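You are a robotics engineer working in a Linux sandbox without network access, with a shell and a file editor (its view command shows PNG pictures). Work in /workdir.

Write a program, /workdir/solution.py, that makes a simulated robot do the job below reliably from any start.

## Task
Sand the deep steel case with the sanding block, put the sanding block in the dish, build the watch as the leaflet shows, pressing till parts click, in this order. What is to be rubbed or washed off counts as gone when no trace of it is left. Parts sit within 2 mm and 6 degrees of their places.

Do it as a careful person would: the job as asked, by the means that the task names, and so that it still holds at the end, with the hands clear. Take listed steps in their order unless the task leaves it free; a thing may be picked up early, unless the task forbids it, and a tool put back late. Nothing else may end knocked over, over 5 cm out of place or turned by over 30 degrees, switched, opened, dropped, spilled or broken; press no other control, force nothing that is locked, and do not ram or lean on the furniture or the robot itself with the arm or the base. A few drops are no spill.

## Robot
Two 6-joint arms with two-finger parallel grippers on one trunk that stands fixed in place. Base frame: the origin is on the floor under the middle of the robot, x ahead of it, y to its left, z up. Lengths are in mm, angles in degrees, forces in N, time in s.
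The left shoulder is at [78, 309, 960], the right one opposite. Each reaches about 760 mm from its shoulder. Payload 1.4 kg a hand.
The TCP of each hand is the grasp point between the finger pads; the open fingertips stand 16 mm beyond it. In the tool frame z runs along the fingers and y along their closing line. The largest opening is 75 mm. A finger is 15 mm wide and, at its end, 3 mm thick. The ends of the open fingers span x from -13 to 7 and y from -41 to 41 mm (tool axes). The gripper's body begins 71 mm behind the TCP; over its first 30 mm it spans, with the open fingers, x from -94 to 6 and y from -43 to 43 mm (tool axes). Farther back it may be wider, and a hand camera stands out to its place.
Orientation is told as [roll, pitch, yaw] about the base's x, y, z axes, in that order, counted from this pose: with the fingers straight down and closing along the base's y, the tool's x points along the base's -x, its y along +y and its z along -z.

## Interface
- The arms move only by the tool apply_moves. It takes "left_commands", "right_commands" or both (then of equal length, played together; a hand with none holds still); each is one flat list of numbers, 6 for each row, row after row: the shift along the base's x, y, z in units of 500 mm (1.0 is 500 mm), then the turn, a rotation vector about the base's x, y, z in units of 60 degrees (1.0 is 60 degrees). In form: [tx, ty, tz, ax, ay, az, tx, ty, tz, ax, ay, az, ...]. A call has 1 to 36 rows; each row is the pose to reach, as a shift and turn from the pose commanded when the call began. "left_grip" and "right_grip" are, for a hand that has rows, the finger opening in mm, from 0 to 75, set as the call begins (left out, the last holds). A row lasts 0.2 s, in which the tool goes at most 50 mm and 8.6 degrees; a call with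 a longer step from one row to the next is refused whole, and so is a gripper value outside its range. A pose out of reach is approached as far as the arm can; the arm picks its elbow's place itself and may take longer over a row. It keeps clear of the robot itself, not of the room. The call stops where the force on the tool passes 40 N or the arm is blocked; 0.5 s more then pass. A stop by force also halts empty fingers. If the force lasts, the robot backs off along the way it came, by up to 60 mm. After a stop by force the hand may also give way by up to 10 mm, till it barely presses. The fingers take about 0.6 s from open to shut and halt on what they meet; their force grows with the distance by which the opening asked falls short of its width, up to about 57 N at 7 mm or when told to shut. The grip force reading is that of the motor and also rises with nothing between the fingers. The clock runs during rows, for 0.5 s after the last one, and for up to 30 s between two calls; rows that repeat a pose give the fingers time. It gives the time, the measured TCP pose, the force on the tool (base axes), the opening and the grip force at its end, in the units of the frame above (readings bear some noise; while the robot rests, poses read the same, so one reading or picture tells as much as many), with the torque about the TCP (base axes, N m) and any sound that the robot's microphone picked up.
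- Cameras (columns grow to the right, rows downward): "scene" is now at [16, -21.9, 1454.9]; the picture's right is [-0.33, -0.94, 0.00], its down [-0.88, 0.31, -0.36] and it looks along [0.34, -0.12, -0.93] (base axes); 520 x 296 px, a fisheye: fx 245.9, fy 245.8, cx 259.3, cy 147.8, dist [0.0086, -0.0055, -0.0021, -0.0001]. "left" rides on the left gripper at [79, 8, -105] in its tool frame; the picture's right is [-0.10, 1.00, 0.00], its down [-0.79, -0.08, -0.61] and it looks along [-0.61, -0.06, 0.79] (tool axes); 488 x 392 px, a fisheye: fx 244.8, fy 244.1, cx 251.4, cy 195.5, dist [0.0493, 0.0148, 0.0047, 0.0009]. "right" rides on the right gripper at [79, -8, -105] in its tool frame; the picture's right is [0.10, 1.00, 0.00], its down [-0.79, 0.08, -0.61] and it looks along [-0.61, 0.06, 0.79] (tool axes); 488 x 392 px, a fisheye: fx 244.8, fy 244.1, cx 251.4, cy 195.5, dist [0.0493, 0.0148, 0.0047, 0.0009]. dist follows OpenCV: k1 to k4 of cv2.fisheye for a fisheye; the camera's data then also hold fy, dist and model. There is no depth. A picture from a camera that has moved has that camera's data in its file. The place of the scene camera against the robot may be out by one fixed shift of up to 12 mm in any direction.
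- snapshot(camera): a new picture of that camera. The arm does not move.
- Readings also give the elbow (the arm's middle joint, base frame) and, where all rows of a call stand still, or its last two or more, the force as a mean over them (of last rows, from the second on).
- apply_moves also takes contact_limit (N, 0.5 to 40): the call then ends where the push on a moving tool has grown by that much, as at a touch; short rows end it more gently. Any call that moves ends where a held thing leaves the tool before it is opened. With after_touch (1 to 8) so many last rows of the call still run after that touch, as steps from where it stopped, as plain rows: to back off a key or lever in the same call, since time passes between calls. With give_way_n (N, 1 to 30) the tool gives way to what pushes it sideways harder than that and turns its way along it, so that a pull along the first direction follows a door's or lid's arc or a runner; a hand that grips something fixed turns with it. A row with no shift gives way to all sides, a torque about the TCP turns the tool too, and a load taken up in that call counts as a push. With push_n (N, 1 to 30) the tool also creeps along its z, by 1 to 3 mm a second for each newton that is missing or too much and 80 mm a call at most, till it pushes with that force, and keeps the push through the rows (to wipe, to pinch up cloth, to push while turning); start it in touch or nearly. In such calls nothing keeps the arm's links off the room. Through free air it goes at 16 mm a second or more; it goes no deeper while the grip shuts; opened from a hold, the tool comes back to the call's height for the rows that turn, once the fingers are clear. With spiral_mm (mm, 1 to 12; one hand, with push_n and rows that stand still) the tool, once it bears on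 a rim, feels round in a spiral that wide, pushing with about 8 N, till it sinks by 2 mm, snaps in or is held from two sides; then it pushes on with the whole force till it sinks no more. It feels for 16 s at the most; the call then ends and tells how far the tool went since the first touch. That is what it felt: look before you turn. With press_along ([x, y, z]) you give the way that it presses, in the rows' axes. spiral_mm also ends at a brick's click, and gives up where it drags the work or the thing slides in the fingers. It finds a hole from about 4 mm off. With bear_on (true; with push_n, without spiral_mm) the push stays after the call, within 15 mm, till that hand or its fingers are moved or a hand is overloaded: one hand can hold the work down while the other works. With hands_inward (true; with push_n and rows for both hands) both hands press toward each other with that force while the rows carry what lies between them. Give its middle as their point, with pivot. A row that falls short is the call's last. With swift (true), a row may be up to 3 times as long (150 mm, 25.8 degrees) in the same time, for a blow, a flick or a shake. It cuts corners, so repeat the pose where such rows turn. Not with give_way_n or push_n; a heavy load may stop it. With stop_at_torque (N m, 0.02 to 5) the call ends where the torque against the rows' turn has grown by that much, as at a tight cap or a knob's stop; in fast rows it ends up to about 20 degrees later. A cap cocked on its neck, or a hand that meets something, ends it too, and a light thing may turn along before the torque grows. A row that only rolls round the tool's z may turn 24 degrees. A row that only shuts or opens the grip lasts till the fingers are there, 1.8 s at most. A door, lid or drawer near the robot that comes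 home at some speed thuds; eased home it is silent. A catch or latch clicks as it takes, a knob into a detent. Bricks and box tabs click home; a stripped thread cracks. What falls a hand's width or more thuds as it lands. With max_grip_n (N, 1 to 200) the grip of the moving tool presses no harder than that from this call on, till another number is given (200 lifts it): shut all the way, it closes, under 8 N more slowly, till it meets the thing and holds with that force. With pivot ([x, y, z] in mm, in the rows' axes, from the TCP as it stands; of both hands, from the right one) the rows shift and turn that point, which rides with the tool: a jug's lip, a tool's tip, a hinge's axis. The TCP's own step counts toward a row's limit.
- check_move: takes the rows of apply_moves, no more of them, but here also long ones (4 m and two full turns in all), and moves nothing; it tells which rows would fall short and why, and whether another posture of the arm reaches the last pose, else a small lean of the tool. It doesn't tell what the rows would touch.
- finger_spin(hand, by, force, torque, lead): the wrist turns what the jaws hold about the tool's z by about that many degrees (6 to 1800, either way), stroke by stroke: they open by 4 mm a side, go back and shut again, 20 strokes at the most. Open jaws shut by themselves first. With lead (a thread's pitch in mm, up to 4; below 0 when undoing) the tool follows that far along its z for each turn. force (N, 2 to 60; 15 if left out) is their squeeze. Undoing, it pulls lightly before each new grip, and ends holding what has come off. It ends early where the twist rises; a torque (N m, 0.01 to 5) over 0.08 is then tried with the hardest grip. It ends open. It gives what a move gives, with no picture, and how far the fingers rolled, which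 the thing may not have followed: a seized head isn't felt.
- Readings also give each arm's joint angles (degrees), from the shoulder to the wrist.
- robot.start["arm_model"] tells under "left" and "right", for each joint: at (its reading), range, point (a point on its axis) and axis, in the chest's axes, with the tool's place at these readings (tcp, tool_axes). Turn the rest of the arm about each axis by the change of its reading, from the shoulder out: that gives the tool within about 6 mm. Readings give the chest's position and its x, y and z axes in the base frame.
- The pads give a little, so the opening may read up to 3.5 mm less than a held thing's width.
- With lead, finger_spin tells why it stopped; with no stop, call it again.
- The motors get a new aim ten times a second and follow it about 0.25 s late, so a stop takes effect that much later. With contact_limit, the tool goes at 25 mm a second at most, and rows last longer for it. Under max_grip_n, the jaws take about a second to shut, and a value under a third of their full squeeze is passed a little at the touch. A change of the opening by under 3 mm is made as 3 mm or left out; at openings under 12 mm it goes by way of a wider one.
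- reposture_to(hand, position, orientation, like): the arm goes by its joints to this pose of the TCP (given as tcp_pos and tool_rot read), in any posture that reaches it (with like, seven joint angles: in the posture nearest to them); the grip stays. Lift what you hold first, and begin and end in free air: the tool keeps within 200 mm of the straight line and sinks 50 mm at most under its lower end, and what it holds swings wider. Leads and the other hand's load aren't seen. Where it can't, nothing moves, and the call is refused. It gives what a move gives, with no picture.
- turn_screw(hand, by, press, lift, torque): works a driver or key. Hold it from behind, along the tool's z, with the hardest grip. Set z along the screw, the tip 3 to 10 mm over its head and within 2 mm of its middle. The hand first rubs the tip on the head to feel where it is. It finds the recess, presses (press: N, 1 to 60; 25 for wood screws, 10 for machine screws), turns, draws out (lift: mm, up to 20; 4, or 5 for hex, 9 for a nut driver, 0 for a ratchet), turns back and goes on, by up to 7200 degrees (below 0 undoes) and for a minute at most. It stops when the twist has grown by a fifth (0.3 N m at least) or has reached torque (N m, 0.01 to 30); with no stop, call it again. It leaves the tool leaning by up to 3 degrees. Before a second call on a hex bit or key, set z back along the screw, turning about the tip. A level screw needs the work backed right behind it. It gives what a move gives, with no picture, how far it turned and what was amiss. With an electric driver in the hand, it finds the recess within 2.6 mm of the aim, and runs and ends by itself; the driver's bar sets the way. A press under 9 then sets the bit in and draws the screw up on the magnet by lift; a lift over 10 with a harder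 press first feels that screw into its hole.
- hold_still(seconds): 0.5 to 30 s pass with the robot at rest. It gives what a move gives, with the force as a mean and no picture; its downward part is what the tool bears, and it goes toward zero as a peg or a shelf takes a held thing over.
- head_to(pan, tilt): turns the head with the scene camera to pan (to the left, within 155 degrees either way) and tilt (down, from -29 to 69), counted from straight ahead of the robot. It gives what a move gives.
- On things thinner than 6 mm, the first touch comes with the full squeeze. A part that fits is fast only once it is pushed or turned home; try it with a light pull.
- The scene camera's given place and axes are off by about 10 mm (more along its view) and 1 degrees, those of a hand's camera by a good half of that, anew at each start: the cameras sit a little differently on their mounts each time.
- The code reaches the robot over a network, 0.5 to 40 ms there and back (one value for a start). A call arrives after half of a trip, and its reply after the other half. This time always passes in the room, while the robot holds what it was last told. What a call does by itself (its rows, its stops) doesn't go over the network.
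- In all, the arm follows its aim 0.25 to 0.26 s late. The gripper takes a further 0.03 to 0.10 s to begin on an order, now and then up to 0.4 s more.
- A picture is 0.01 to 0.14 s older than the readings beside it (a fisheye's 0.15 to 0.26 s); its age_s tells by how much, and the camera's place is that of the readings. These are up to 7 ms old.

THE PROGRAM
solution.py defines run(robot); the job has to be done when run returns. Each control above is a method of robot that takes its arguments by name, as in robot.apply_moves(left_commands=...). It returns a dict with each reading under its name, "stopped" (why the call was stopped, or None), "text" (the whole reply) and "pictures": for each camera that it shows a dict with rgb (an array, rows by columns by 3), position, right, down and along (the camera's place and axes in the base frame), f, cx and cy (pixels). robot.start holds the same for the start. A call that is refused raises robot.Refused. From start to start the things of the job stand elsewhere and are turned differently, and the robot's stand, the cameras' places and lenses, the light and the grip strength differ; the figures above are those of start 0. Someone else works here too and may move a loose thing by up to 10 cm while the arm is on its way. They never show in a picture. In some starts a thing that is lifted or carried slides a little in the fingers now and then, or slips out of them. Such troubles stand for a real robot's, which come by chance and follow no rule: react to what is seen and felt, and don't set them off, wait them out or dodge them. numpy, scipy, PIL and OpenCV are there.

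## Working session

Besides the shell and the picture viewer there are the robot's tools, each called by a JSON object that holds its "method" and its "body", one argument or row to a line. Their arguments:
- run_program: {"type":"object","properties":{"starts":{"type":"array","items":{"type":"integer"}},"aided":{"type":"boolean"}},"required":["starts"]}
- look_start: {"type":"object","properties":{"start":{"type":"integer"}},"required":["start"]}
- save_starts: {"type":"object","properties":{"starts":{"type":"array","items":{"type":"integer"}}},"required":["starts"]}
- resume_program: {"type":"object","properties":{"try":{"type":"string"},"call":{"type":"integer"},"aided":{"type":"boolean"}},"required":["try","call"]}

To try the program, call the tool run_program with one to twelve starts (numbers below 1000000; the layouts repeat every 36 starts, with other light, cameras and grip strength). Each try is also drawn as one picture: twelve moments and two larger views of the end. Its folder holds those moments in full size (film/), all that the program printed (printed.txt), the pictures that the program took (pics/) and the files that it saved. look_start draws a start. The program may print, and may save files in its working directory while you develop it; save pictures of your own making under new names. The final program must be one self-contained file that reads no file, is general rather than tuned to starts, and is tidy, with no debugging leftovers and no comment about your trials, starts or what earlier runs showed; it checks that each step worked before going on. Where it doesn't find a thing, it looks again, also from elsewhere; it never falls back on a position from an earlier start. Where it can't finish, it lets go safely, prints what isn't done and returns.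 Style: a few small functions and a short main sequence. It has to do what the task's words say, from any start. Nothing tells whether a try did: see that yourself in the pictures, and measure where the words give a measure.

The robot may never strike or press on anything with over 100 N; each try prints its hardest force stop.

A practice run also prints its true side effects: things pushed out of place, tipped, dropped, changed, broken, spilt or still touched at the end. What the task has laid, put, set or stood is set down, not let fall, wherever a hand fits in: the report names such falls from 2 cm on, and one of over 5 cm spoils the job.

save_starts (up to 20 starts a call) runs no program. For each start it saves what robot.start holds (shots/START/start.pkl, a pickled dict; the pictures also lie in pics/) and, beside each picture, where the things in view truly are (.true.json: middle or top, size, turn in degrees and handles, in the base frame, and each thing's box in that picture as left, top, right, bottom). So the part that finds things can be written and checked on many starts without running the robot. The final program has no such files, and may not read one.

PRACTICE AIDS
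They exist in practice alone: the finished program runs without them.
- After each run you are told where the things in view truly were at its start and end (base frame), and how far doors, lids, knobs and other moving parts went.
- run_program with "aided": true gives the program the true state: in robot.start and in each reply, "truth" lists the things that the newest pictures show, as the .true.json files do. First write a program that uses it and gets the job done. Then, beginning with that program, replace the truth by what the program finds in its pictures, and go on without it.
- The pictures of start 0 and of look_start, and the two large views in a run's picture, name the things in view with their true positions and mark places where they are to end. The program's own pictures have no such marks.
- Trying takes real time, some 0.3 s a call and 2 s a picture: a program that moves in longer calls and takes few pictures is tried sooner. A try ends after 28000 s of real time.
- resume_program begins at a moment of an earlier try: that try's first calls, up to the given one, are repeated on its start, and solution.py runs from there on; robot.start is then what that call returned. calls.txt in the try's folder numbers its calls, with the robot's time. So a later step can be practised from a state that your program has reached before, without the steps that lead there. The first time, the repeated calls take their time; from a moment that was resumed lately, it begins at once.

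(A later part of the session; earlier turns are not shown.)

```bash
cd /workdir && ls && wc -l src/*.py solution.py && tail -30 solution.py
```

```text
__pycache__
dev
ev
lg
mk.sh
pics
rs
runs
shots
solution.py
src
st
start0
tools
v
   103 src/10_geometry.py
   107 src/20_shapes.py
   100 src/25_things.py
   166 src/30_view.py
   139 src/35_search.py
   269 src/40_arm.py
   173 src/50_bench.py
   104 src/60_plan.py
   234 src/70_handle.py
   251 src/80_job.py
  1850 solution.py
  3496 total
    f, n = Arm.find_mount, Arm.note; Arm.find_mount = lambda a, p: None; Arm.note = lambda a, r: setattr(a, 'read', None)
    _init2(s, robot); Arm.find_mount, Arm.note = f, n
    T = {t.name: t for t in s.things}; HOLDER[:] = R['holder']; CALLS[0] = R['call']; CLOCK[0] = R['clock']
    for n, d in R['things'].items(): vars(T[n]).update(d)
    for a, d in zip(s.arms, R['arms']): vars(a).update({'clicks': 0, 'lags': [], 'adrift': True, **d}); a.load = a.load and T[a.load]
    s.parts = [T[n] for n in R['loose']]; s.bare = np.unpackbits(R['bare'])[:s.bare.size].reshape(s.bare.shape); s.active = next((a for a in s.arms if a.side == R['active']), None)
Bench.__init__ = init2
_run = run
def run(robot):
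    t = time.process_time()
    try: _run(Spy(robot))
    except Exception: say(traceback.format_exc()); builtins.print('CRASH', traceback.format_exc().splitlines()[-1])
    finally:
        say('END cpu', time.process_time() - t)
        say('MAXRSS MB', resource.getrusage(resource.RUSAGE_SELF).ru_maxrss // 1024)
        pickle.dump(LOG, open('log.pkl', 'wb')); pickle.dump(STATES, open('states.pkl', 'wb'))

# experiment: spoil the landing of ring / dial
_land0 = land; SPOIL = {'movement ring': at(5, 0, 0, 0), 'dial': at(2.5, 2.5, 0, 12)}
def land(bench, arm, base, place, *a):
    if base is bench.case and arm.load.name in SPOIL: place = SPOIL.pop(arm.load.name) @ place
    return _land0(bench, arm, base, place, *a)
_ss = seen_seated
def seen_seated(b, part):
    r = _ss(b, part); say('SEATED', r, P(part.pose), true_text(part.name, part.pose)); tr('now'); return r

import zlib,base64
RESUME=pickle.loads(zlib.decompress(base64.b64decode(b'eJztnQlYE1fXgBMCRHBfC0oJ7rtVcUGr3lEUVOoKYusnYIBAoGHL4g5ERTZD3aJVS1HrCq64gVa9A1at4opa69IaRa0oQsSq2AbyTyYTyJ6BxE+//8l5fEhy7znvPffce85MJokjtF03LImCS7y4h8g2hMnhiH3GiWx5fFas2MdOZBfCiQn5VuyNsA7iWiJ7dgwnlMUVB4hF7aIFUbEL+gWFxHBZ/aIEHH4Ek8tlLhCLmgRxWSEx0Tw+VxDCF68Vi+xwTbGIHh2qVFkr9qEsF3tSg8Up4uniHj5UH9pyMdtBZBfKXxDLUpjYhHmI01KVvTQRdYR48uTJE+WY4H98KHxxcJqn0+VLmMyOR5RTmIDiD24piBjrZorseHwmly9WzKxZCJvF47vFxvAi+BEx0Zj7PbwphHjD4xsVsskbyZC7K4QlcmByo4KiYkJZHNzclsMKU4JsmHzcGEFit912HBnnjQw865o/7cXyOhzi95fjSKzXG/ENJ574x3nvb7PwIWY1B9dhiey4zOhwlgKloKHBQsKWtUWpgLf6q4gBwrrW2nFUT/BWpHZ0lkQfwV+vbhiiphug8kE1GuZlbExENF/lJTJZZcdVRtobHctTBgzv9sWfu2PdLZXx1PTQRHfwMqI7eg4xSoyad8jchDCFeCOzkoknserW81cTSzijj2JPXMbmdkbNtTpr1SSD/fEWbJK2zPkRPNUcdaLrDaVq44CHgVkdGm2y8QbPJYK31R3lmpPQtdboNmFtqlvVCmv1eg159MLFs6+ye07wpOJX2TJvwNnbaEC30gXeQOU5S2TP40SEsvBZpimFJaLxQ2KVe5l3nAjeLA4RvC+UGYElAj8mhhPEnM+qjZAqHt4g2O4kdVv0F7UjK92obVXpQcIfvBuqvFS11sWXJcCyIiKcjScauxPu2fDms3u8KVzpjbht1Nwz2EL3VK34r1j6ueZje3wB0TJcudNY7C6fdn6x+2pnFmogs4SqbiKHNH0z0T27iXJV0bhuqtTxVYPzy4ju0MNEBvLGq1nP66xsRYPTiPBGTVXr5pcqW+us2U+JzGIPMZhUQD2p4H1Gx77zBqzyBmWnH2wHTy7UK6lMWJvqVrXW6flL7TPyT5zX3K5gUjwcn1i0Rm27soFaNrFH49HgEhFGQ/cSmTStNbEXPXXyJxQ7Iuxvs0grf2pba/WIoU06JBAIRLbBTC5LzG7Ebqw4wrKbEsfXSelh2KtWIhvBAPXD6mJ9h9Ux6WEUq1jFKlaxilWsYhWrWMUqVrGKVaxiFatYxSpWscqHFYbUTABNXitSM1kMuZoIzQDVALmGyBpMosu1pKbBqObaKDJuUWuVq0te4SZYvGU6JC2pMo6qn+jxkmba6iOgdNaKpOhZUguidJedpHxQFKOhKOGHRIGGolAdVOJHQdUw1F9JdFD18KNGIzPMQsk0lHWKtKHC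UKEXxVB7pVNnDKEe6mmrMo4yVBgkQB9KPWF1SoM+lKKYSvSkuVQjsqRQEobCKlEfSs1XciiaooTo5rlEo1G39ukOjpmAGn3bRKKxSrqoEboolNJcgWLoQamNTKq4oxSKq759grWrzZAsSu/cUQ1ts1BCinoESaGExlAMi6DwxtqtWy+UVrPycFW7GKRQFGOoWl/1oHRrg3GUajuYg5JpzoIMqsZAh0xzhPqgtIOoqnWg/ihgAEUnj1LpJGq1SzUNLIEiOsxBSVQWjI+BqvrwKLT+KFV4tdtNo3SMDKGEKnVgBJWoD6XjrQVRWur6UUDDRKIfVfMhUHIjKIY+lHZhkDUAhZpAGU5nivaZhlko+odCCfU1qp0w0j4llFRLmwxKb2N9UDKqFkr7BFJC0ewwjJLWZqLZKIkqfWoMoFDSKFS151UohiEUwxRKqBrNEEpIFlVTt2TE8MAQCphAyepQMjNRVWpJJ9SLopBFSdVQys2YqEnSLqKGUagaqkYfSkYaJVSvwBKjXumwtVAUdZRMD0reMBQeeG2UkFCmmkAp3Fe/pqoHJSGFommj5BTd47yMJEqmhZLoeWdZq2wcVaWFkulBoQ1DyYW67wyk5FEaFViqiyJ2Fr2+KLmeyyJC0ijNsqnnSoqEFEoRB4ausabISHsFTKHkpFEmScrtQAJF4mIyvh2MvLVUoRJNo2rIoGTkrnAL1VbHEEouBGRQEjIocqIwB2rPzUDJLYhCLYeSGr1kQanPJwEyy6HkdUlB5rzdqEgsh6oydqWofii5BVEFDUOhRD+Qu+qqkUXRqxLlOp8ZNAglVJ3qmo+iKI/nFkCpToosgKqyHAqv4eBTQ0kUjYxPASWh6aKEDURRdVEN9Ar9iCi9H4jjOkLLodTfAaBEo/Bjo2o+EEpiFkqmg2J8Aqiq/y6K/hFQpivDp4kiHXaLoaQWQtE/PEohNQm1agwzUQblv4NS2zU4Cvw/RuGnH4kNR9G0tEyQSHqlOPCa/LYYOZT2Jaj6oVCNEiK0HAo7wjYQhR/y6vv1MIOo+n/TzBCqxnIomRVFGlVlUVR9v+BnRVlRJlAMC6MYFkJJ6/9tT/0ooP/Ldw1G1ZNkAJWIoer9hWvDqHp/S1o/SnFwJrUXquabRsmFDHJO0LUbNMVkmCR1uiZQRkuxUFO3LqR6UQbDJFyso2scpWft9If0Y6MM/3rjv4bSsxcaitKTyA1GJX6SKGA5FMNyKN3E+RRQupXhU0DpZs6ngDL4GboVZUVZUQ1B0YWfJEpiOZSRXxUZPIHUh3KlUC2BoqHYQQ0zFJqPao6jKJZAMRQooeKf2ShgcZSrtmoDUIkYKtEyKEW8MZwCpbHl642qoig+EFd4hnHoqFkoao0KJcFRo8xEKTYEljoKFDADpbhgq9im9Cr8AQgbjlIoNsfsaTIlCiWH0q0MVXgeK1AUGf5gBqquc7HlUCPwvw1H6ZQphiVQVEl9UEbP+uqHUp3WSoE+FP68NnlMoFTn7XVfHlBHaZqYQDFUqDr/GopSddY5qI7S/LKBcRRNDUX4JWkgShUqtZ/PqXfXBwU0+7RRWpctzEFpCSmUtE7XXJTEfJRqW6H4K6o5KNUKCs1H0S2HomlsK7NQ1PqgSOWg+s+7GoxKVEfRzEIB9W1lHoqhtoA4ytj/F2Ic1dxyKOXGolgCRVXbC2ai8G5VhTMTlajWQzcPBeRqb2vMQzEsh6LX7QVzUTTLoahq1s3NQ1EsiAJ1HeaiGHUdDDNRzevOEsxF0SyHomr+eM4YKtEESvHWz1Ko2rdDOMrY/5RkEqUG/Z9EmVpB8qhakpFrXORQQG4xryyISqwPKvEjoEyH3Yoij5IbRdWR1N+dWVH/kyj0A6IU93IT2TND+BFzWWLVHaJEdpyYGB5+/zRRUx4zOjQiOtwtGL9XnciRz4zguPH4XGasWNQkWBDyLYelemkbGsHkiEVNo2LmsqJY0Xw3LmaI0YJZC1lYu104h8njiVkiez4b6+Dht3yz47FZnDDsqcg2VjGmzs11fGx9bJPF7LZpnkKly1KgPQn9Uk89txTElJ4iWDy2bbyYndQQN2+nv+6bOEd1Pz1dN5P9z02pdPZCLeKm4naDWDgb6mu1Z1bXg2GGfR0yrnv7AfaGfd2kuG/VZbK+No5lcvk8t+AYJjfUpMu/JOW1HrLyDmAen/rPtRkvoWPgoZyK5GTwPLJowo7QuUhZ4I7HHf1fAq9yJK3FqjtgeabnvnVt2YDW8v1aj/ivkeCsDcNKG8XDASvfV/iDpWCuYG2L+fIKsDr2APs9g6zLjvied+OyeHyTHu9dMS8rb0IxaHY0JS1lZznMXeaalfsyCwxeczh72mMBsqjTxgx5djkYzrzrJvqqGNgcPY9M/Pxr0Nv2t6EJOXHotJXr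/a6sSYKRUZk/Ph70I+gaTZcisgogjHFc9+8A0hsiNILHNumr0/pjfj3ucEH0sd0+zeUVcEal5xr6qgxQ9GPOwKeUBGTsb1FoKRatpJ6uf5+7xwU8ETeX5dcJdJh/e6FvcSx6d+DqQ48cesNdvTfvyFyZAfxad1vUFdOPzlnf/kYrsjm2wJSbr24cubpuz2i4/f6c1TWYmx22Dl98WDYVVp4ILS7E3Dyw2TNXjg076T8rOF0xvdX5r4+CTEd45mREG+dXsWjvB7PzB09zBJnR149ew+xiWsE/MQ7wFt46F+tB1s2Fptz8fNXRP7rYFcOVu7o7wMPl4GzGT7bdF4nA3xW+70LGz0d+a97+pt2RcjjTed+NLvRiOLbzcumy3ETQZHPyFj9mFDov1+Wsw/AUMKPK8VHcH8lwtMcXEW9rKoAg12//6ZNk3Vxkys1LLk5+Qqcb8NHvx6hH0svBMln2N+kR80FIxWWPW4U85Ifsu4OS0ssh59qd77s634Cbo0f+fSUpARS/PXqi+TdstKnoQeq9QUvBPpvWaTYhHJj28kzaFiyam2wCLjk4k3VzsSk3Gc+ikcbCvXDfmGGnfF5XgGGL2p/lnJ0I+vWkvKtwnIfE30tv9tXrCjjT5dWT9pje6+cJTndmjAFw8E+75t6ciLS6WOnb4pInOPC1uyDp6AQ4fvX5KsWizz3h2nh8Nlk34025adPvXYVi78GyQ3cPdswd9Vf/XUODbPvDZ1VnEMrv8xHncdnFMv8Tp6nfDjv2D6bnmTAsaz0rGPYYs3VVgmMgsiz+SP502/5ggfzUBawdtLrZf6dCb+uOpNGpu8i6mWDKzfgBqc+rMCyYm9914vflp9cuKdz5y0QWaPX7kIS+ZTykccmtE+7Fb0c5nXOhKvQmsi91v58VBidly9HAVb5IS1b5keyJLJjzIDzpTVYY2BJY/EKK6b0OLzmavp+sm4mm3PzD/VSqDMPOmLzs1ynnbUEvW/sx284HgPUF4XO65wiQouFVwUE7bSG38sA/iqjvyvE5kH+4Iwx/9jbUJ5uJjH8ZKNt9PgDuiut9fUpuRxB/0DNJwcue6Jo1h2w0BSJbJjcKv0snfsdaXkQodrqkvHGtyJ7F5cZweXpOXRyW43MYL+1wZnjq2Qj4KPR8QQndBk3c2OZ5i22VQJSRf2Dl34dBvynP026HP4IDby/MpFQ+hh0yuUsynjZCJjQO4590bo38VHYws9POGoifrdmFxgiC+fpG83HAYzYm1YZCaT0x0qfM9SVIyna3uffHDljg6ndowsBN4HpIv809vC5C2pUq72tzLwLKhuEjGhU8ARMjmJGtulCRNvMOrPe53AZJHTQzySn9Lgwl7Cu68QuHpklAeYbPvHfNjmGlwm7p2PHXYY8b9x3GJa0H9w/lJcdtWwp7Xu2VZx/xAiIFnba1nIEC50W0tb6j7JE1xPivCPsN1xf3OnXyIXB81Kzl7Pg/4cKVA93GOK0EfZbbJl0ZtA4E9aq58G7WNVAVUuI/9cZu2LnD8JgX796CAsL/EmL8JoR9j31+Lbr0eQcoPYOGXviqCL74YQylw6ECePTMlsb7HGhIU07A/AA3O3Tv2j2HL3amo28vK+ffn/BfNX4Twr6n+7LbQ88+BslVLIHLsUvgsu/wr0I61MA5LJdZs97/ATY6MbuvHnsO2hDxa3VYOf9Awv/GmcrxvyfsSyZFbKneIAVzEm9J8ga9A9XhL71LP2+C/Lx9VF+6zVE4nYh/DyJ+qvnnEv6jxPgcwv7x6w2CsjmjEddHfgUhU7siT997tFzr2QRtSaxfGyL+HkT8WhDzZxP+lxHjtyXsF7ft3GVTUy/kl9tR7T7zsUOFxPqr1q8jEf/9RPz4xPyFhP/PiPEvE/ZsTuTBnPuj8JtFi+jBTA4zOkTf2T1NmSJO5Z3zV0pGVYInZe0SBnerBHtyFFKJp5/Ilh/BChWniuxDOBEh3/LEPhQs95jhinwU0XlsQXQ01h2gSMgYZqh4ssgWe0+BP3JZ2Gtj1SXSrtipoLoC7u5wM5vbdTls28Pl/O6kdRC/9/WIWCTdPbfYPm45LJqc7hqAVQ2H/IRA+qFFAL8RabeFSF6rGmp53DrQtNGdC+fWLwZXlzq+o9RUEPYZpKoL9v4rOpzD0ldA7JXR6c8N3vRyj2AYenLimmafJf8D2I7LPj8/dTYydmLHI+7CqciK/tvLV+T5I8dnHg8Kuu+BKgvFvIhQPlvsjUxH8dFENGZElNFooK8GX/sRi8aGKbScwS1SYGHb6f9ev70ObhnmR9nTMxaR2bfe1MIlBeZfdf9uARaNKRf7xDIuTwYh45bscW+1ELnqW3TzwM11YPfPQTf/9fcFoc/mP+2IReOJ459L3iMko2EXFSOI1lff6vwcNzJ3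use5fNjPnh2b5VkKpSN3zP8rtARyqzNOFpX5IUnTvhyXcqcCyIee+zKYegS2bbMWeQT2wb/svmqX8a4rElj8uN3cJcHQFX62R7KwBEZ2p2cPDCkFkhnXXZxEs1AyfgoU91F+yp7Lfma47kdx2P/Jqd4OX59YcoH1hor2cIGDzneRgg2zgkQXU67D+08G5U/79Tpot0zapzDsF9ji1/6eLk1/ByOHDFgzaWZH5Ju7nISxR2zx5WRXmKj432Q6Pxmy/BoYlHeM2X5SFvQL6mfjFSCEMX67/56/+TC4Iuzyz6/NT4BOm7wE1T6/grzFN/u9zX8MDpWGCb4cUwmfn6WGPrp3HXoR9geiB7NWFz0EKw70WXIu9SbcPfZqt1UbfoLNvO5UDgnYDdHPGrk/99gGU5y/793twhPotu072t7uZyB98ZSnHkk2iBcx/irC/ny7Ofd/p5eBTZFuyG8PHsNHX4DIrN6bQMalaY7d8lfAe+NX/LmstBwU9Rdc2fPDQ9DnVr7zkbxywCP8zyDGzyTsvym5tSjaXQqkZRn3Tl+OBSmFF2rydv4CaLZ9F4IDN0H/52fvbF30DG7zDviu5XQ79DIx/zaE/4+J8ZGXSnu/yBbhnS7cBsjxDoXyOxDYbaqZvMf5MJizcuffr14fBpyNE96EFGyFqvjlEvM/RfifTIwPCPsdDk3G+ry+D8JKPjs2Iv4JyGl54J9mfV7CnEayzfe+vQuPE/FPJuJ3k5i/A+G/MzE+i7DPjZrS7cspDCT0YM8fjm51RFPPLH/Ydv97mEus3xdE/IuJ+A0h5h9I+K8aP5iwz1u0bsOYaV2QEX1v702xk4MyYv1tifVDiPjvJOLXj5j/XsL/RGL8IYS94Kkd3z95MF7x2W8NV3qboetHZ/d/Bdp3TfBK2/wKzEtvd0U4VVnp2dWp7BofClseII6kUikU7IGGPUyOtMX+GqsIoxhvCgqzK+DelyEj6UU8cH9peXLSskKI8K+U9t/UBokLvDrG4xAf9OvrdaNEUcdHis/T30yHlC3ewZKC01BWVjZ93LJCMGpzt5fg50B4wWlv27sYD/WoOPnZQw9SlSvSzoSTW/MSq3dfqIBhVdt3dhgZDRcVnxC24JxSXlR5thgZSH+9tjScA71ar15Zjjk5blfcmnXrmAA/mHwVh174em7Ycs4pOOnHqxFl4bPBIdHMpYcwHn6xZd0Kck420euk6kCzjZo/1OdUI8RxSpOhkzJGI+Wl9zN/lvkiTpmrk271mYQMcRvgeuw7f+TVkYU+j97Y44sd2ZqquPE6cZSJbGMiChdK/s3aWFABRye/e+HgNQ50jQ9JjEyDIPvou6Ld0sVIUWuH3t9zfMEvXGTqCywKdj7J9MjUOFDeq3dq5PQ4dPubY4u7p0FYPa7p0kB5HOj1sOhIMsbjHKhJ3bOfZBQ6mHCysHrK6vMR+eDBLAfB46mlkPrv113CZ5RAON5lQeZCX4RtvyZh590KUF35x5jI3MPAe/XFwu8e7AV7u73PbDW7DRoTFvnXo6RAsLPrqfTHkSWwNI+BxsaUgl2nr/TKz5lJ7gjDEvT7PzL0eIs=')))
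LAST_STEP=6
CLOCK_LIMIT=900
```

```bash
cd /workdir && cat src/70_handle.py src/80_job.py
```

```text
# ------------------------------------------------------------------ looking around

OVERVIEW = [(-110, 0, 235), (-85, 70, 235), (-85, -70, 235), (-165, 0, 215), (-130, 105, 215), (-130, -105, 215)]
CLOSE_UP = [(-45, 35, 165), (-45, -35, 165)]
ALONG_LUGS = [(0, 75), (-30, 75), (-45, 100), (-60, 130)]
SURVEY = {"left": [(40, 130), (-70, 190), (-150, 40)], "right": [(-150, -130), (-130, -300), (0, -220)]}


def look_at(bench, point, eyes=OVERVIEW, arms=None):
    """Takes a picture of a point with a hand's camera at one of these offsets from it."""
    camera = np.array([79, 0, -105])
    poses = np.array([frame(fingertips(yaw, lean)[:3, :3], np.add(point, eye)) @ at(*-camera)
                      for eye in eyes for yaw in range(-105, 106, 15) for lean in LEANS])
    x, y, z = ((inv(poses) @ [*point, 1])[:, :3] - camera).T
    astray = ((np.degrees(np.arctan2(-x, z)) - 14) / 6) ** 2 + (np.degrees(np.arctan2(y, z)) / 15) ** 2
    arm, index = cheapest(bench, poses, 75, astray, arms=arms or bench.loaded)
    bench.use(arm)
    arm.travel(poses[index], None if arm.load else 75)
    return bench.look(arm)


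def find_holder(bench, arm):
    """Ties an arm's readings to the holder; gives the view that shows it."""
    middle = (450, 0, TABLE) if bench.holder.pose is None else bench.holder.middle
    for offset in ((0, 0, 0), (90, 0, 0), (20, 90, 0), (20, -90, 0)):
        view = look_at(bench, np.add(middle, offset), arms=[arm])
        if arm.tied:
            return view
    raise Trouble("the holder is not to be seen")


def survey(bench):
    """Looks over the table, with both arms unless one is loaded, and notes where the loose things lie."""
    views = []
    for arm in bench.loaded or bench.arms:
        if not arm.tied:
            views.append(find_holder(bench, arm))
        views += [look_at(bench, carry(bench.holder.pose, (x, y, 0)), arms=[arm]) for x, y in SURVEY[arm.side]]
    for thing in bench.loose:
        if not bench.holding(thing):
            bench.detect(views, thing)


def search(bench, thing, anew=False):
    """Looks for a thing around its last place, then all over the table."""
    last = bench.holder.middle - (100, 0, 0) if thing.pose is None else thing.middle
    if anew:
        thing.pose = None
    for offset in ((0, 0), (-70, 70), (-70, -70), (50, 70), (50, -70)):
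        view = look_at(bench, (*last[:2] + offset, TABLE))
        for tray in bench.trays:  # it may have been moved with the tray that it lies on
            if tray is not thing:
                bench.detect([view], tray)
        if bench.detect([view], thing):
            return
    thing.pose = None
    survey(bench)
    if thing.pose is None:
        raise Trouble(f"the {thing.name} is not to be seen")


# ------------------------------------------------------------------ handling

def persist(step, *arguments, tries=9):
    """Repeats a step that runs into trouble."""
    for _ in range(tries):
        try:
            return step(*arguments)
        except (Trouble, ValueError, cv2.error) as trouble:  # the last two: a picture gave nothing to go by
            print(trouble)
    raise Defeat(f"{tries} tries have failed")


def settle(bench, arm, goal, point, within, below=0.0, aside=0.0):
    """Brings a point of the tool to the pose that goal() wants after a look, within so far along the holder's axes."""
    def miss():
        return carry(arm.pose, point) - carry(goal(), point)

    def near():
        return norm(miss() @ bench.holder.pose[:3, :3] / within) < 1 + attempt / 6

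    bias = np.zeros(2)
    for attempt in range(10):
        arm.arrive(at(*-bias, -below) @ goal(), aside)
        bias = np.clip(bias + .4 * miss()[:2], -2, 2)
        if near() or attempt % 3 == 2:
            bench.look(arm)
            if near():
                return
    arm.insist(False, goal(), "does not get to its place")


def hover(bench, thing, places, extra, then):
    """Brings the best hand over the thing and makes sure of where it lies; gives the arm and its hold."""
    watcher, searched = None, False
    for _ in range(6):
        arm, hold, _ = route(bench, thing, places, extra, then)
        gap = inv(arm.pose) @ thing.pose @ hold
        if arm is watcher and norm(turn_of(gap)) < 12 and apart(arm.pose, thing.pose @ hold) < 20:
            return arm, hold
        bench.use(arm)
        arm.travel(thing.pose @ hold, thing.width + 10)
        watcher = arm
        if not bench.detect([bench.look(arm)], thing) and not searched:
            search(bench, thing)
            watcher, searched = None, True
    raise Trouble(f"the {thing.name} does not stay where it was seen")


def take(bench, thing, places, extra, then):
    """Grips and lifts a thing with a hold that serves for one of the places."""
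    if thing.pose is None:
        search(bench, thing)
    arm, hold = hover(bench, thing, places, extra, then)
    settle(bench, arm, lambda: thing.pose @ hold, TIP, (1.8, 1.8, 1.1 + thing.sink / 3))
    arm.grip(0, thing.sink, max_grip_n=thing.force)
    if abs(arm.width - thing.width) > 3.5:
        arm.shunned.append(arm.pose)
        arm.grip(thing.width + 10)
        search(bench, thing, anew=True)
        raise Trouble(f"the fingers missed the {thing.name}")
    arm.load, arm.held = thing, inv(arm.pose) @ thing.pose
    arm.held[1, 3] -= carry(arm.held, thing.centre)[1]
    arm.rise(20, 6, thing.aside * thing.pose[:3, 0])
    bench.look(arm)


def land(bench, arm, base, place, within, below=0.0):
    """Lowers the load to a place on the base thing, aiming so far below it."""
    def goal():
        return base.pose @ place @ inv(arm.held)

    arm.travel(goal())
    if base not in bench.look(arm).things and base in bench.loose:
        search(bench, base)
        arm.travel(goal())
        bench.look(arm)
    settle(bench, arm, goal, arm.held[:3, 3], within, below, arm.load.aside * (base.pose @ place)[:3, 0])


def let_go(arm):
    thing, arm.load = arm.load, None
    thing.pose = arm.pose @ arm.held
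    arm.grip(thing.width + 9)
    arm.rise(8, 4)
    arm.rise(17)


def set_aside(bench, arm, spot):
    land(bench, arm, bench.holder, inv(bench.holder.pose) @ spot, 3.5, 4)
    let_go(arm)


def fetch(bench, thing, base, places, extra=0.0, then=()):
    """Gets the thing into a hand that reaches one of the places on the base thing; gives the arm and the place."""
    for _ in range(4):
        if not bench.holding(thing):
            take(bench, thing, base.pose @ places, extra, then)
        arm, _, goal = route(bench, thing, base.pose @ places, extra)
        if isinstance(goal, int):
            return arm, places[goal]
        set_aside(bench, arm, goal)
    raise Trouble(f"no hand gets the {thing.name} to the {base.name}")


def lay_down(bench, thing):
    """Lays a thing on a free spot of the table."""
    arm, place = fetch(bench, thing, bench.holder, inv(bench.holder.pose) @ free_spots(bench, thing))
    set_aside(bench, arm, bench.holder.pose @ place)


def reach_seat(bench, part, pads, opening, within, below=0.0):
    """Brings empty fingertips to one of these frames on a part's seat; gives the arm."""
    poses = np.array([bench.case.pose @ part.seat @ pad @ fingertips(0, lean) for pad in pads for lean in LEANS])
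    arm, index = cheapest(bench, poses, opening, skip=part)
    bench.use(arm)
    arm.travel(poses[index], opening)
    bench.look(arm)
    settle(bench, arm, lambda: poses[index], TIP, within, below)
    return arm


def press(bench, part, pads, opening):
    """Presses a part into its seat, harder and harder."""
    arm = reach_seat(bench, part, pads, opening, (1.8, 1.8, 3.5), -.8)
    touch, point = arm.aim, carry(inv(arm.pose) @ bench.case.pose, part.seat[:3, 3])
    for force, step in ((5, 8), (11, 8), (17, 8), (23, 20), (31, 45), (39, 45)):
        free = arm.play([arm.straining(arm.angles, -force * UP, point)] * 2, step)
        if bench.clicks or not free:
            break
    if free:
        arm.play([touch], 10)
    arm.rise(25)


def twist(bench, arm, angle):
    """Turns the hand round the case's axis."""
    axis = arm.aim @ inv(arm.pose) @ bench.case.pose
    arm.play([axis @ at(yaw=share * angle) @ inv(axis) @ arm.aim for share in (.25, .5, .75, 1, 1)])


def pinch(bench, part, yaws, angle=0.0):
    """Closes the fingers lightly round the top of the case, which centres the part on it, and turns it by an angle."""
    arm = reach_seat(bench, part, [at(z=-.5, yaw=yaw) for yaw in yaws], 56, (1.4, 1.4, 2))
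    arm.grip(0, max_grip_n=8)
    if angle:
        arm.rise(-2)
        twist(bench, arm, angle)
    arm.grip(56)
    arm.rise(25)


def sweep(bench, part, yaws):
    """Closes the fingers just over the rim of the case, which pushes in a part that hangs there."""
    arm = reach_seat(bench, part, [at(z=RIM - FLOOR, yaw=yaw) for yaw in yaws], 52, (1.2, 1.2, 1.2))
    for _ in range(4):
        arm.grip(34, max_grip_n=5)
        too_low = arm.width > 38
        arm.grip(52)
        if not too_low:
            break
        arm.rise(1)
    arm.rise(25)


def spin_dial(bench, angle):
    """Turns the dial in the case with the fingertips on its face."""
    arm = reach_seat(bench, bench.dial, turns(at(z=6.4)), 20, (1.5, 1.5, 3), -1.5)
    arm.play([arm.straining(arm.angles, -3 * UP, TIP)] * 2, 4)
    twist(bench, arm, angle)
    arm.play([arm.read])
    arm.rise(25, 6)


# ------------------------------------------------------------------ the job

IN_DISH = turns(at(z=DISH_FLOOR))
FLOOR_MAP = np.dstack([*np.mgrid[-18:18:.5, -18:18:.5], np.full((72, 72), FLOOR)])
QUARTERS = (45, -45, -135, 135)
CROSSWISE = range(-60, -29, 15), range(30, 61, 15)
# The block is tipped, so that the flat of its sole bears on the rim in one quarter: its edges would catch.
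ON_RIM = np.array([turns(at(yaw=angle) @ at(20.3, 0, RIM) @ frame(turn([0, 5, 0])) @ at(-4)) for angle in QUARTERS])


def watch_case(bench, sides=(1, -1)):
    """Measures how the case is turned in the holder, from one of these ends of it; gives the view."""
    place = bench.case.pose[:3, 3]
    view = look_at(bench, place, [(x, side * y, 165) for x, y in ALONG_LUGS for side in sides])
    bench.case.pose = turned_to_lugs(view, bench.case, at(*place, yaw_of(bench.holder.pose)))
    bench.locate_case(view)
    return view


def rust_left(bench):
    """By how many per cent the brownest patch of the case's floor is browner than the floor at large."""
    view = watch_case(bench)
    pixels, eye = view.project(carry(bench.case.pose, FLOOR_MAP)), carry(inv(bench.case.pose), view.pose[:3, 3])
    at_rim = FLOOR_MAP + eye * (RIM - FLOOR) / eye[2]
    shown = view.shows(pixels) & (norm(np.array([FLOOR_MAP, at_rim])[..., :2], axis=3).max(0) < 15)
    if shown.sum() < 1000:
        arm = bench.active
        arm.insist(False, arm.pose, "does not see into the case")
    if view.sample(pixels, view.materials["yellow"])[shown].mean() > .7:
        raise Defeat("the case has left its holder")
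    brown = np.log(view.sample(pixels).clip(1)) @ (100, 0, -100)
    patches = gaussian_filter(brown * shown, 5)[shown] / gaussian_filter(1.0 * shown, 5)[shown]
    return patches.max() - np.median(patches)


def rub(arm, spot, strokes=40, force=8.0, reach=13.0):
    """Strokes the block along its length about the spot where it lies.

    The soft arm drags it by a sideways force, which is corrected by where each stroke ends.
    """
    def aim(side):
        push = spot[:3, :3] @ [side * drags[side], across, -force]
        pose = spot @ at(reach * side) @ inv(arm.held)
        return arm.straining(arm.joints(pose), push, carry(arm.held, (-reach * side, 0, 0)), most=60)

    sole, drags, across = arm.held[:3, 3], {1: .35 * force, -1: .35 * force}, 0.0
    on_rim = arm.play([arm.straining(arm.angles, -force * UP, sole)] * 2, 12)
    spot = frame(spot[:3, :3], carry(arm.pose, sole))
    for side in [1, -1] * (strokes // 2):
        if on_rim:
            free = arm.play([aim(side)] * 2, 35)
            x, y, _ = carry(inv(spot) @ arm.pose, sole)
            on_rim = free and abs(x) < 2 * reach and abs(y) < reach
            drags[side] = np.clip(drags[side] + .05 * (reach - side * x), 1, .7 * force)
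            across -= .04 * y
    arm.play([arm.read] * 2, 20)
    arm.rise(20)
    arm.insist(on_rim, arm.pose, "lost its way on the rim")


def sand_quarter(bench, quarter):
    """Sands one quarter of the case with a hold that leaves the arm some reach to spare."""
    arm = bench.holding(bench.block)
    if arm and carry(inv(arm.held), TIP)[2] < 4:  # the block has slid so far that the fingers would touch the case
        lay_down(bench, bench.block)
    farther = at(x=10) @ ON_RIM
    radial = (ON_RIM[quarter, :, :2, 0] @ polar(1, QUARTERS[quarter])) ** 2
    later = [*bench.case.pose @ farther, bench.dish.pose @ IN_DISH]
    arm, place = fetch(bench, bench.block, bench.case, farther[quarter], radial, later)
    place = at(x=-10) @ place @ at(-carry(inv(arm.held), TIP)[0])
    land(bench, arm, bench.case, place, (2.5, 2.5, 4), 1.5)
    rub(arm, bench.case.pose @ place)


def sand(bench):
    """Sands for one more round than it takes till no rust shows, for its last traces are too faint for the camera."""
    clean = 0
    for _ in range(5):
        for quarter in np.repeat(range(len(QUARTERS)), 2):
            persist(sand_quarter, bench, quarter)
        left = persist(rust_left, bench)
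        clean += left < 6.5
        if clean == 2:
            return
    if left > 13:
        raise Defeat("the rust does not come off")


def clear_dish(bench):
    """Lays a strap that is in the way on the bare table."""
    if bench.dish.pose is None:
        search(bench, bench.dish)
    for strap in [strap for strap in bench.straps if strap.pose is not None]:
        points = carry(inv(bench.dish.pose) @ strap.pose, strap.edges[:, :3])
        if bench.holding(strap) or (norm(points[:, :2], axis=1) < 36).any():
            lay_down(bench, strap)


def block_in_dish(bench):
    view = look_at(bench, bench.dish.middle)
    return bench.detect([view], bench.block) and apart(bench.block.pose, bench.dish.pose) < 20


def put_block_away(bench):
    if bench.dish.pose is None:
        search(bench, bench.dish)
    if bench.holding(bench.block) or not block_in_dish(bench):
        arm, place = fetch(bench, bench.block, bench.dish, IN_DISH)
        land(bench, arm, bench.dish, place, 3.5, 4)
        let_go(arm)
        if not block_in_dish(bench):
            raise Trouble("the block is not in the dish")


def at_seat(bench, part):
    return part.pose is not None and not bench.holding(part) and apart(part.pose, bench.case.pose @ part.seat) < 8


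def lay_on_case(bench, part, places, within, extra=0.0):
    """Lets a part go just over one of these places on the case."""
    arm, place = fetch(bench, part, bench.case, at(z=part.drop) @ places, extra)
    land(bench, arm, bench.case, place, within)
    let_go(arm)
    part.pose = bench.case.pose @ at(z=-part.drop) @ place
    bench.look(arm)


def seen_seated(bench, part):
    return any(part in look_at(bench, part.middle, [eye]).things and bench.seated(part, part.pose) for eye in CLOSE_UP)


def drop_in(bench, part, places):
    """The ring and the dial lie loose on the floor of the case."""
    if not at_seat(bench, part):
        lay_on_case(bench, part, places, (.9, .9, 2.5))
    for yaws in (*CROSSWISE, None):
        if seen_seated(bench, part):
            return
        if yaws and at_seat(bench, part):
            sweep(bench, part, yaws)
    search(bench, part, anew=True)
    raise Trouble(f"the {part.name} is not in its seat")


def fit_ring(bench):
    drop_in(bench, bench.ring, turns(bench.ring.seat))
    bench.fitted(bench.ring)


def fit_dial(bench):
    """Twelve o'clock goes toward the lugs, however the case is turned."""
    dial = bench.dial
    if not bench.holding(dial):
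        watch_case(bench)
    drop_in(bench, dial, dial.seat[None])
    watch_case(bench)
    askew = yaw_of(inv(bench.case.pose) @ dial.pose)
    if abs(askew) > 3.2:
        spin_dial(bench, -askew)
        raise Trouble("the dial was askew")
    bench.fitted(dial)


def click_in(bench, part, pad_sets, opening):
    """Presses a part that lies at its seat till it clicks; tells whether it did, else notes where it lies."""
    for pads in pad_sets:
        if not bench.clicks and at_seat(bench, part):
            press(bench, part, pads, opening)
    if not bench.clicks:
        bench.detect([look_at(bench, bench.case.middle)], part)
        return False
    bench.fitted(part)
    return True


def fit_cover(bench, part, height, opening):
    """The glass and the bezel are not gripped again on the case, which would lift it, but nudged to its middle."""
    if not at_seat(bench, part):
        lay_on_case(bench, part, turns(part.seat), (.8, .8, 1.6))
    if not click_in(bench, part, [turns(at(z=height), 15)], opening):
        for yaws in CROSSWISE:
            if at_seat(bench, part):
                pinch(bench, part, yaws)
        raise Trouble(f"the {part.name} did not click")


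def straighten(bench, side):
    """Turns the case by its bezel till the lugs at this end point along the bar that is to bear the strap."""
    for _ in range(4):
        watch_case(bench, [side])
        askew = yaw_of(inv(bench.holder.pose) @ bench.case.pose)
        if abs(askew) < 2.7:
            return
        pinch(bench, bench.bezel, range(0, 360, 15), -askew)


def strap_pads(rise):
    """One fingertip goes on the strap; the other, higher by rise, goes on the glass and keeps the case from tipping."""
    slope = frame(turn([0, np.degrees(np.arcsin(rise / 40.6)), 0]))
    return [at(9, 0, 5.3, swing) @ slope @ at(-20.3, yaw=yaw) for swing in range(-12, 13, 6) for yaw in (90, -90)]


def fit_strap(bench, strap):
    if not bench.holding(strap):
        straighten(bench, np.sign(strap.seat[1, 3]))
    rolls = np.array([0, 7, -7, 14, -14])
    if not bench.clicks:
        places = strap.seat @ np.array([frame(turn([roll, 0, 0])) for roll in rolls])
        lay_on_case(bench, strap, places, (.45, 1, 2.5), abs(rolls) / 2)
    if not click_in(bench, strap, [strap_pads(11), strap_pads(12.5)], 38):
        raise Trouble(f"the {strap.name} did not click")


def finish(bench, arm):
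    """Sets down what the hand still holds, if need be right where it is, and takes the hand away."""
    try:
        if arm.load:
            persist(lay_down, bench, arm.load, tries=3)
    except Defeat:
        if arm.load:
            arm.play([at(z=TABLE - arm.lowest(arm.pose)) @ arm.aim], 5, contact_limit=10)
            let_go(arm)
    arm.park()


def run(robot):
    bench = Bench(robot)
    steps = [("finding the things", survey),
             ("clearing the dish", clear_dish),
             ("sanding the case", sand),
             ("putting the block in the dish", put_block_away),
             ("fitting the ring", fit_ring),
             ("fitting the dial", fit_dial),
             ("fitting the glass", fit_cover, bench.glass, 5, 8),
             ("fitting the bezel", fit_cover, bench.bezel, 6.8, 39),
             ("fitting the buckle strap", fit_strap, bench.buckle),
             ("fitting the tail strap", fit_strap, bench.tail),
             ("making sure that the block is still in the dish", put_block_away)]
    for number, (_, step, *arguments) in enumerate(steps):
        try:
            persist(step, bench, *arguments)
        except Defeat as failure:
            print(f"{failure}; not done: {', '.join(name for name, *_ in steps[number:])}")
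            break
    for arm in bench.arms:
        try:
            persist(finish, bench, arm, tries=3)
        except Defeat as failure:
            print(f"{failure}; not done: taking the {arm.side} hand away")
```

{"method": "resume_program", "body": {
  "try": "042_start306",
  "call": 69,
  "aided": true
}}

```text
start 306: the program ran to its end; ended at 554 s after 200 calls; force stops 0; side effects: none; picture: runs/051_start306/film.png
truly, at the start (base frame, mm): sanding block middle [348.0, -130.0, 751.0], turned -142.0 degrees; deep steel case middle [472.0, -50.0, 768.0], turned -90.0 degrees; dish top [480.0, -275.0, 744.0], turned -90.0 degrees; movement ring middle [398.0, 113.0, 759.0], turned -114.0 degrees; dial movement middle [370.0, 49.0, 760.0], turned 176.0 degrees; domed watch glass middle [346.0, 136.0, 759.0], turned -114.0 degrees; fluted bezel middle [318.0, 72.0, 760.0], turned -114.0 degrees; buckle strap middle [303.0, -244.0, 742.0], turned 73.0 degrees; tail strap middle [370.0, -294.0, 759.0], turned -107.0 degrees; watch parts board middle [358.0, 92.0, 749.0], turned -114.0 degrees; strap rest middle [349.0, -288.0, 748.0], turned -107.0 degrees; dish middle [480.0, -275.0, 747.0], turned -90.0 degrees; watch leaflet middle [671.0, -88.0, 873.0], turned -89.0 degrees; red tin middle [390.0, -495.0, 752.0], turned -80.0 degrees
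truly, at the end (base frame, mm): deep steel case middle [472.0, -50.0, 768.0], turned -90.0 degrees; movement ring middle [469.0, -51.0, 767.0], turned -112.0 degrees; dial movement middle [469.0, -51.0, 768.0], turned -87.0 degrees; domed watch glass middle [346.0, 136.0, 759.0], turned -114.0 degrees; fluted bezel middle [318.0, 72.0, 760.0], turned -114.0 degrees; buckle strap middle [303.0, -244.0, 742.0], turned 73.0 degrees; watch parts board middle [358.0, 92.0, 749.0], turned -114.0 degrees; watch leaflet middle [671.0, -88.0, 873.0], turned -89.0 degrees; strap rest middle [349.0, -288.0, 748.0], turned -107.0 degrees
truly, parts that move: parcel box left front ear turns from 90 (shut) to 0 (open) degrees: -0 at the start, -0 to -0 on the way, -0 at the end; parcel box left side turns from 90 (shut) to 0 (open) degrees: 0 at the start, 0 to 0 on the way, 0 at the end; parcel box inner wall turns from 90 (shut) to 0 (open) degrees: 0 at the start, 0 to 0 on the way, 0 at the end; parcel box left back ear turns from 90 (shut) to 0 (open) degrees: 0 at the start, 0 to 0 on the way, 0 at the end
the dial was askew
the dial was askew
```

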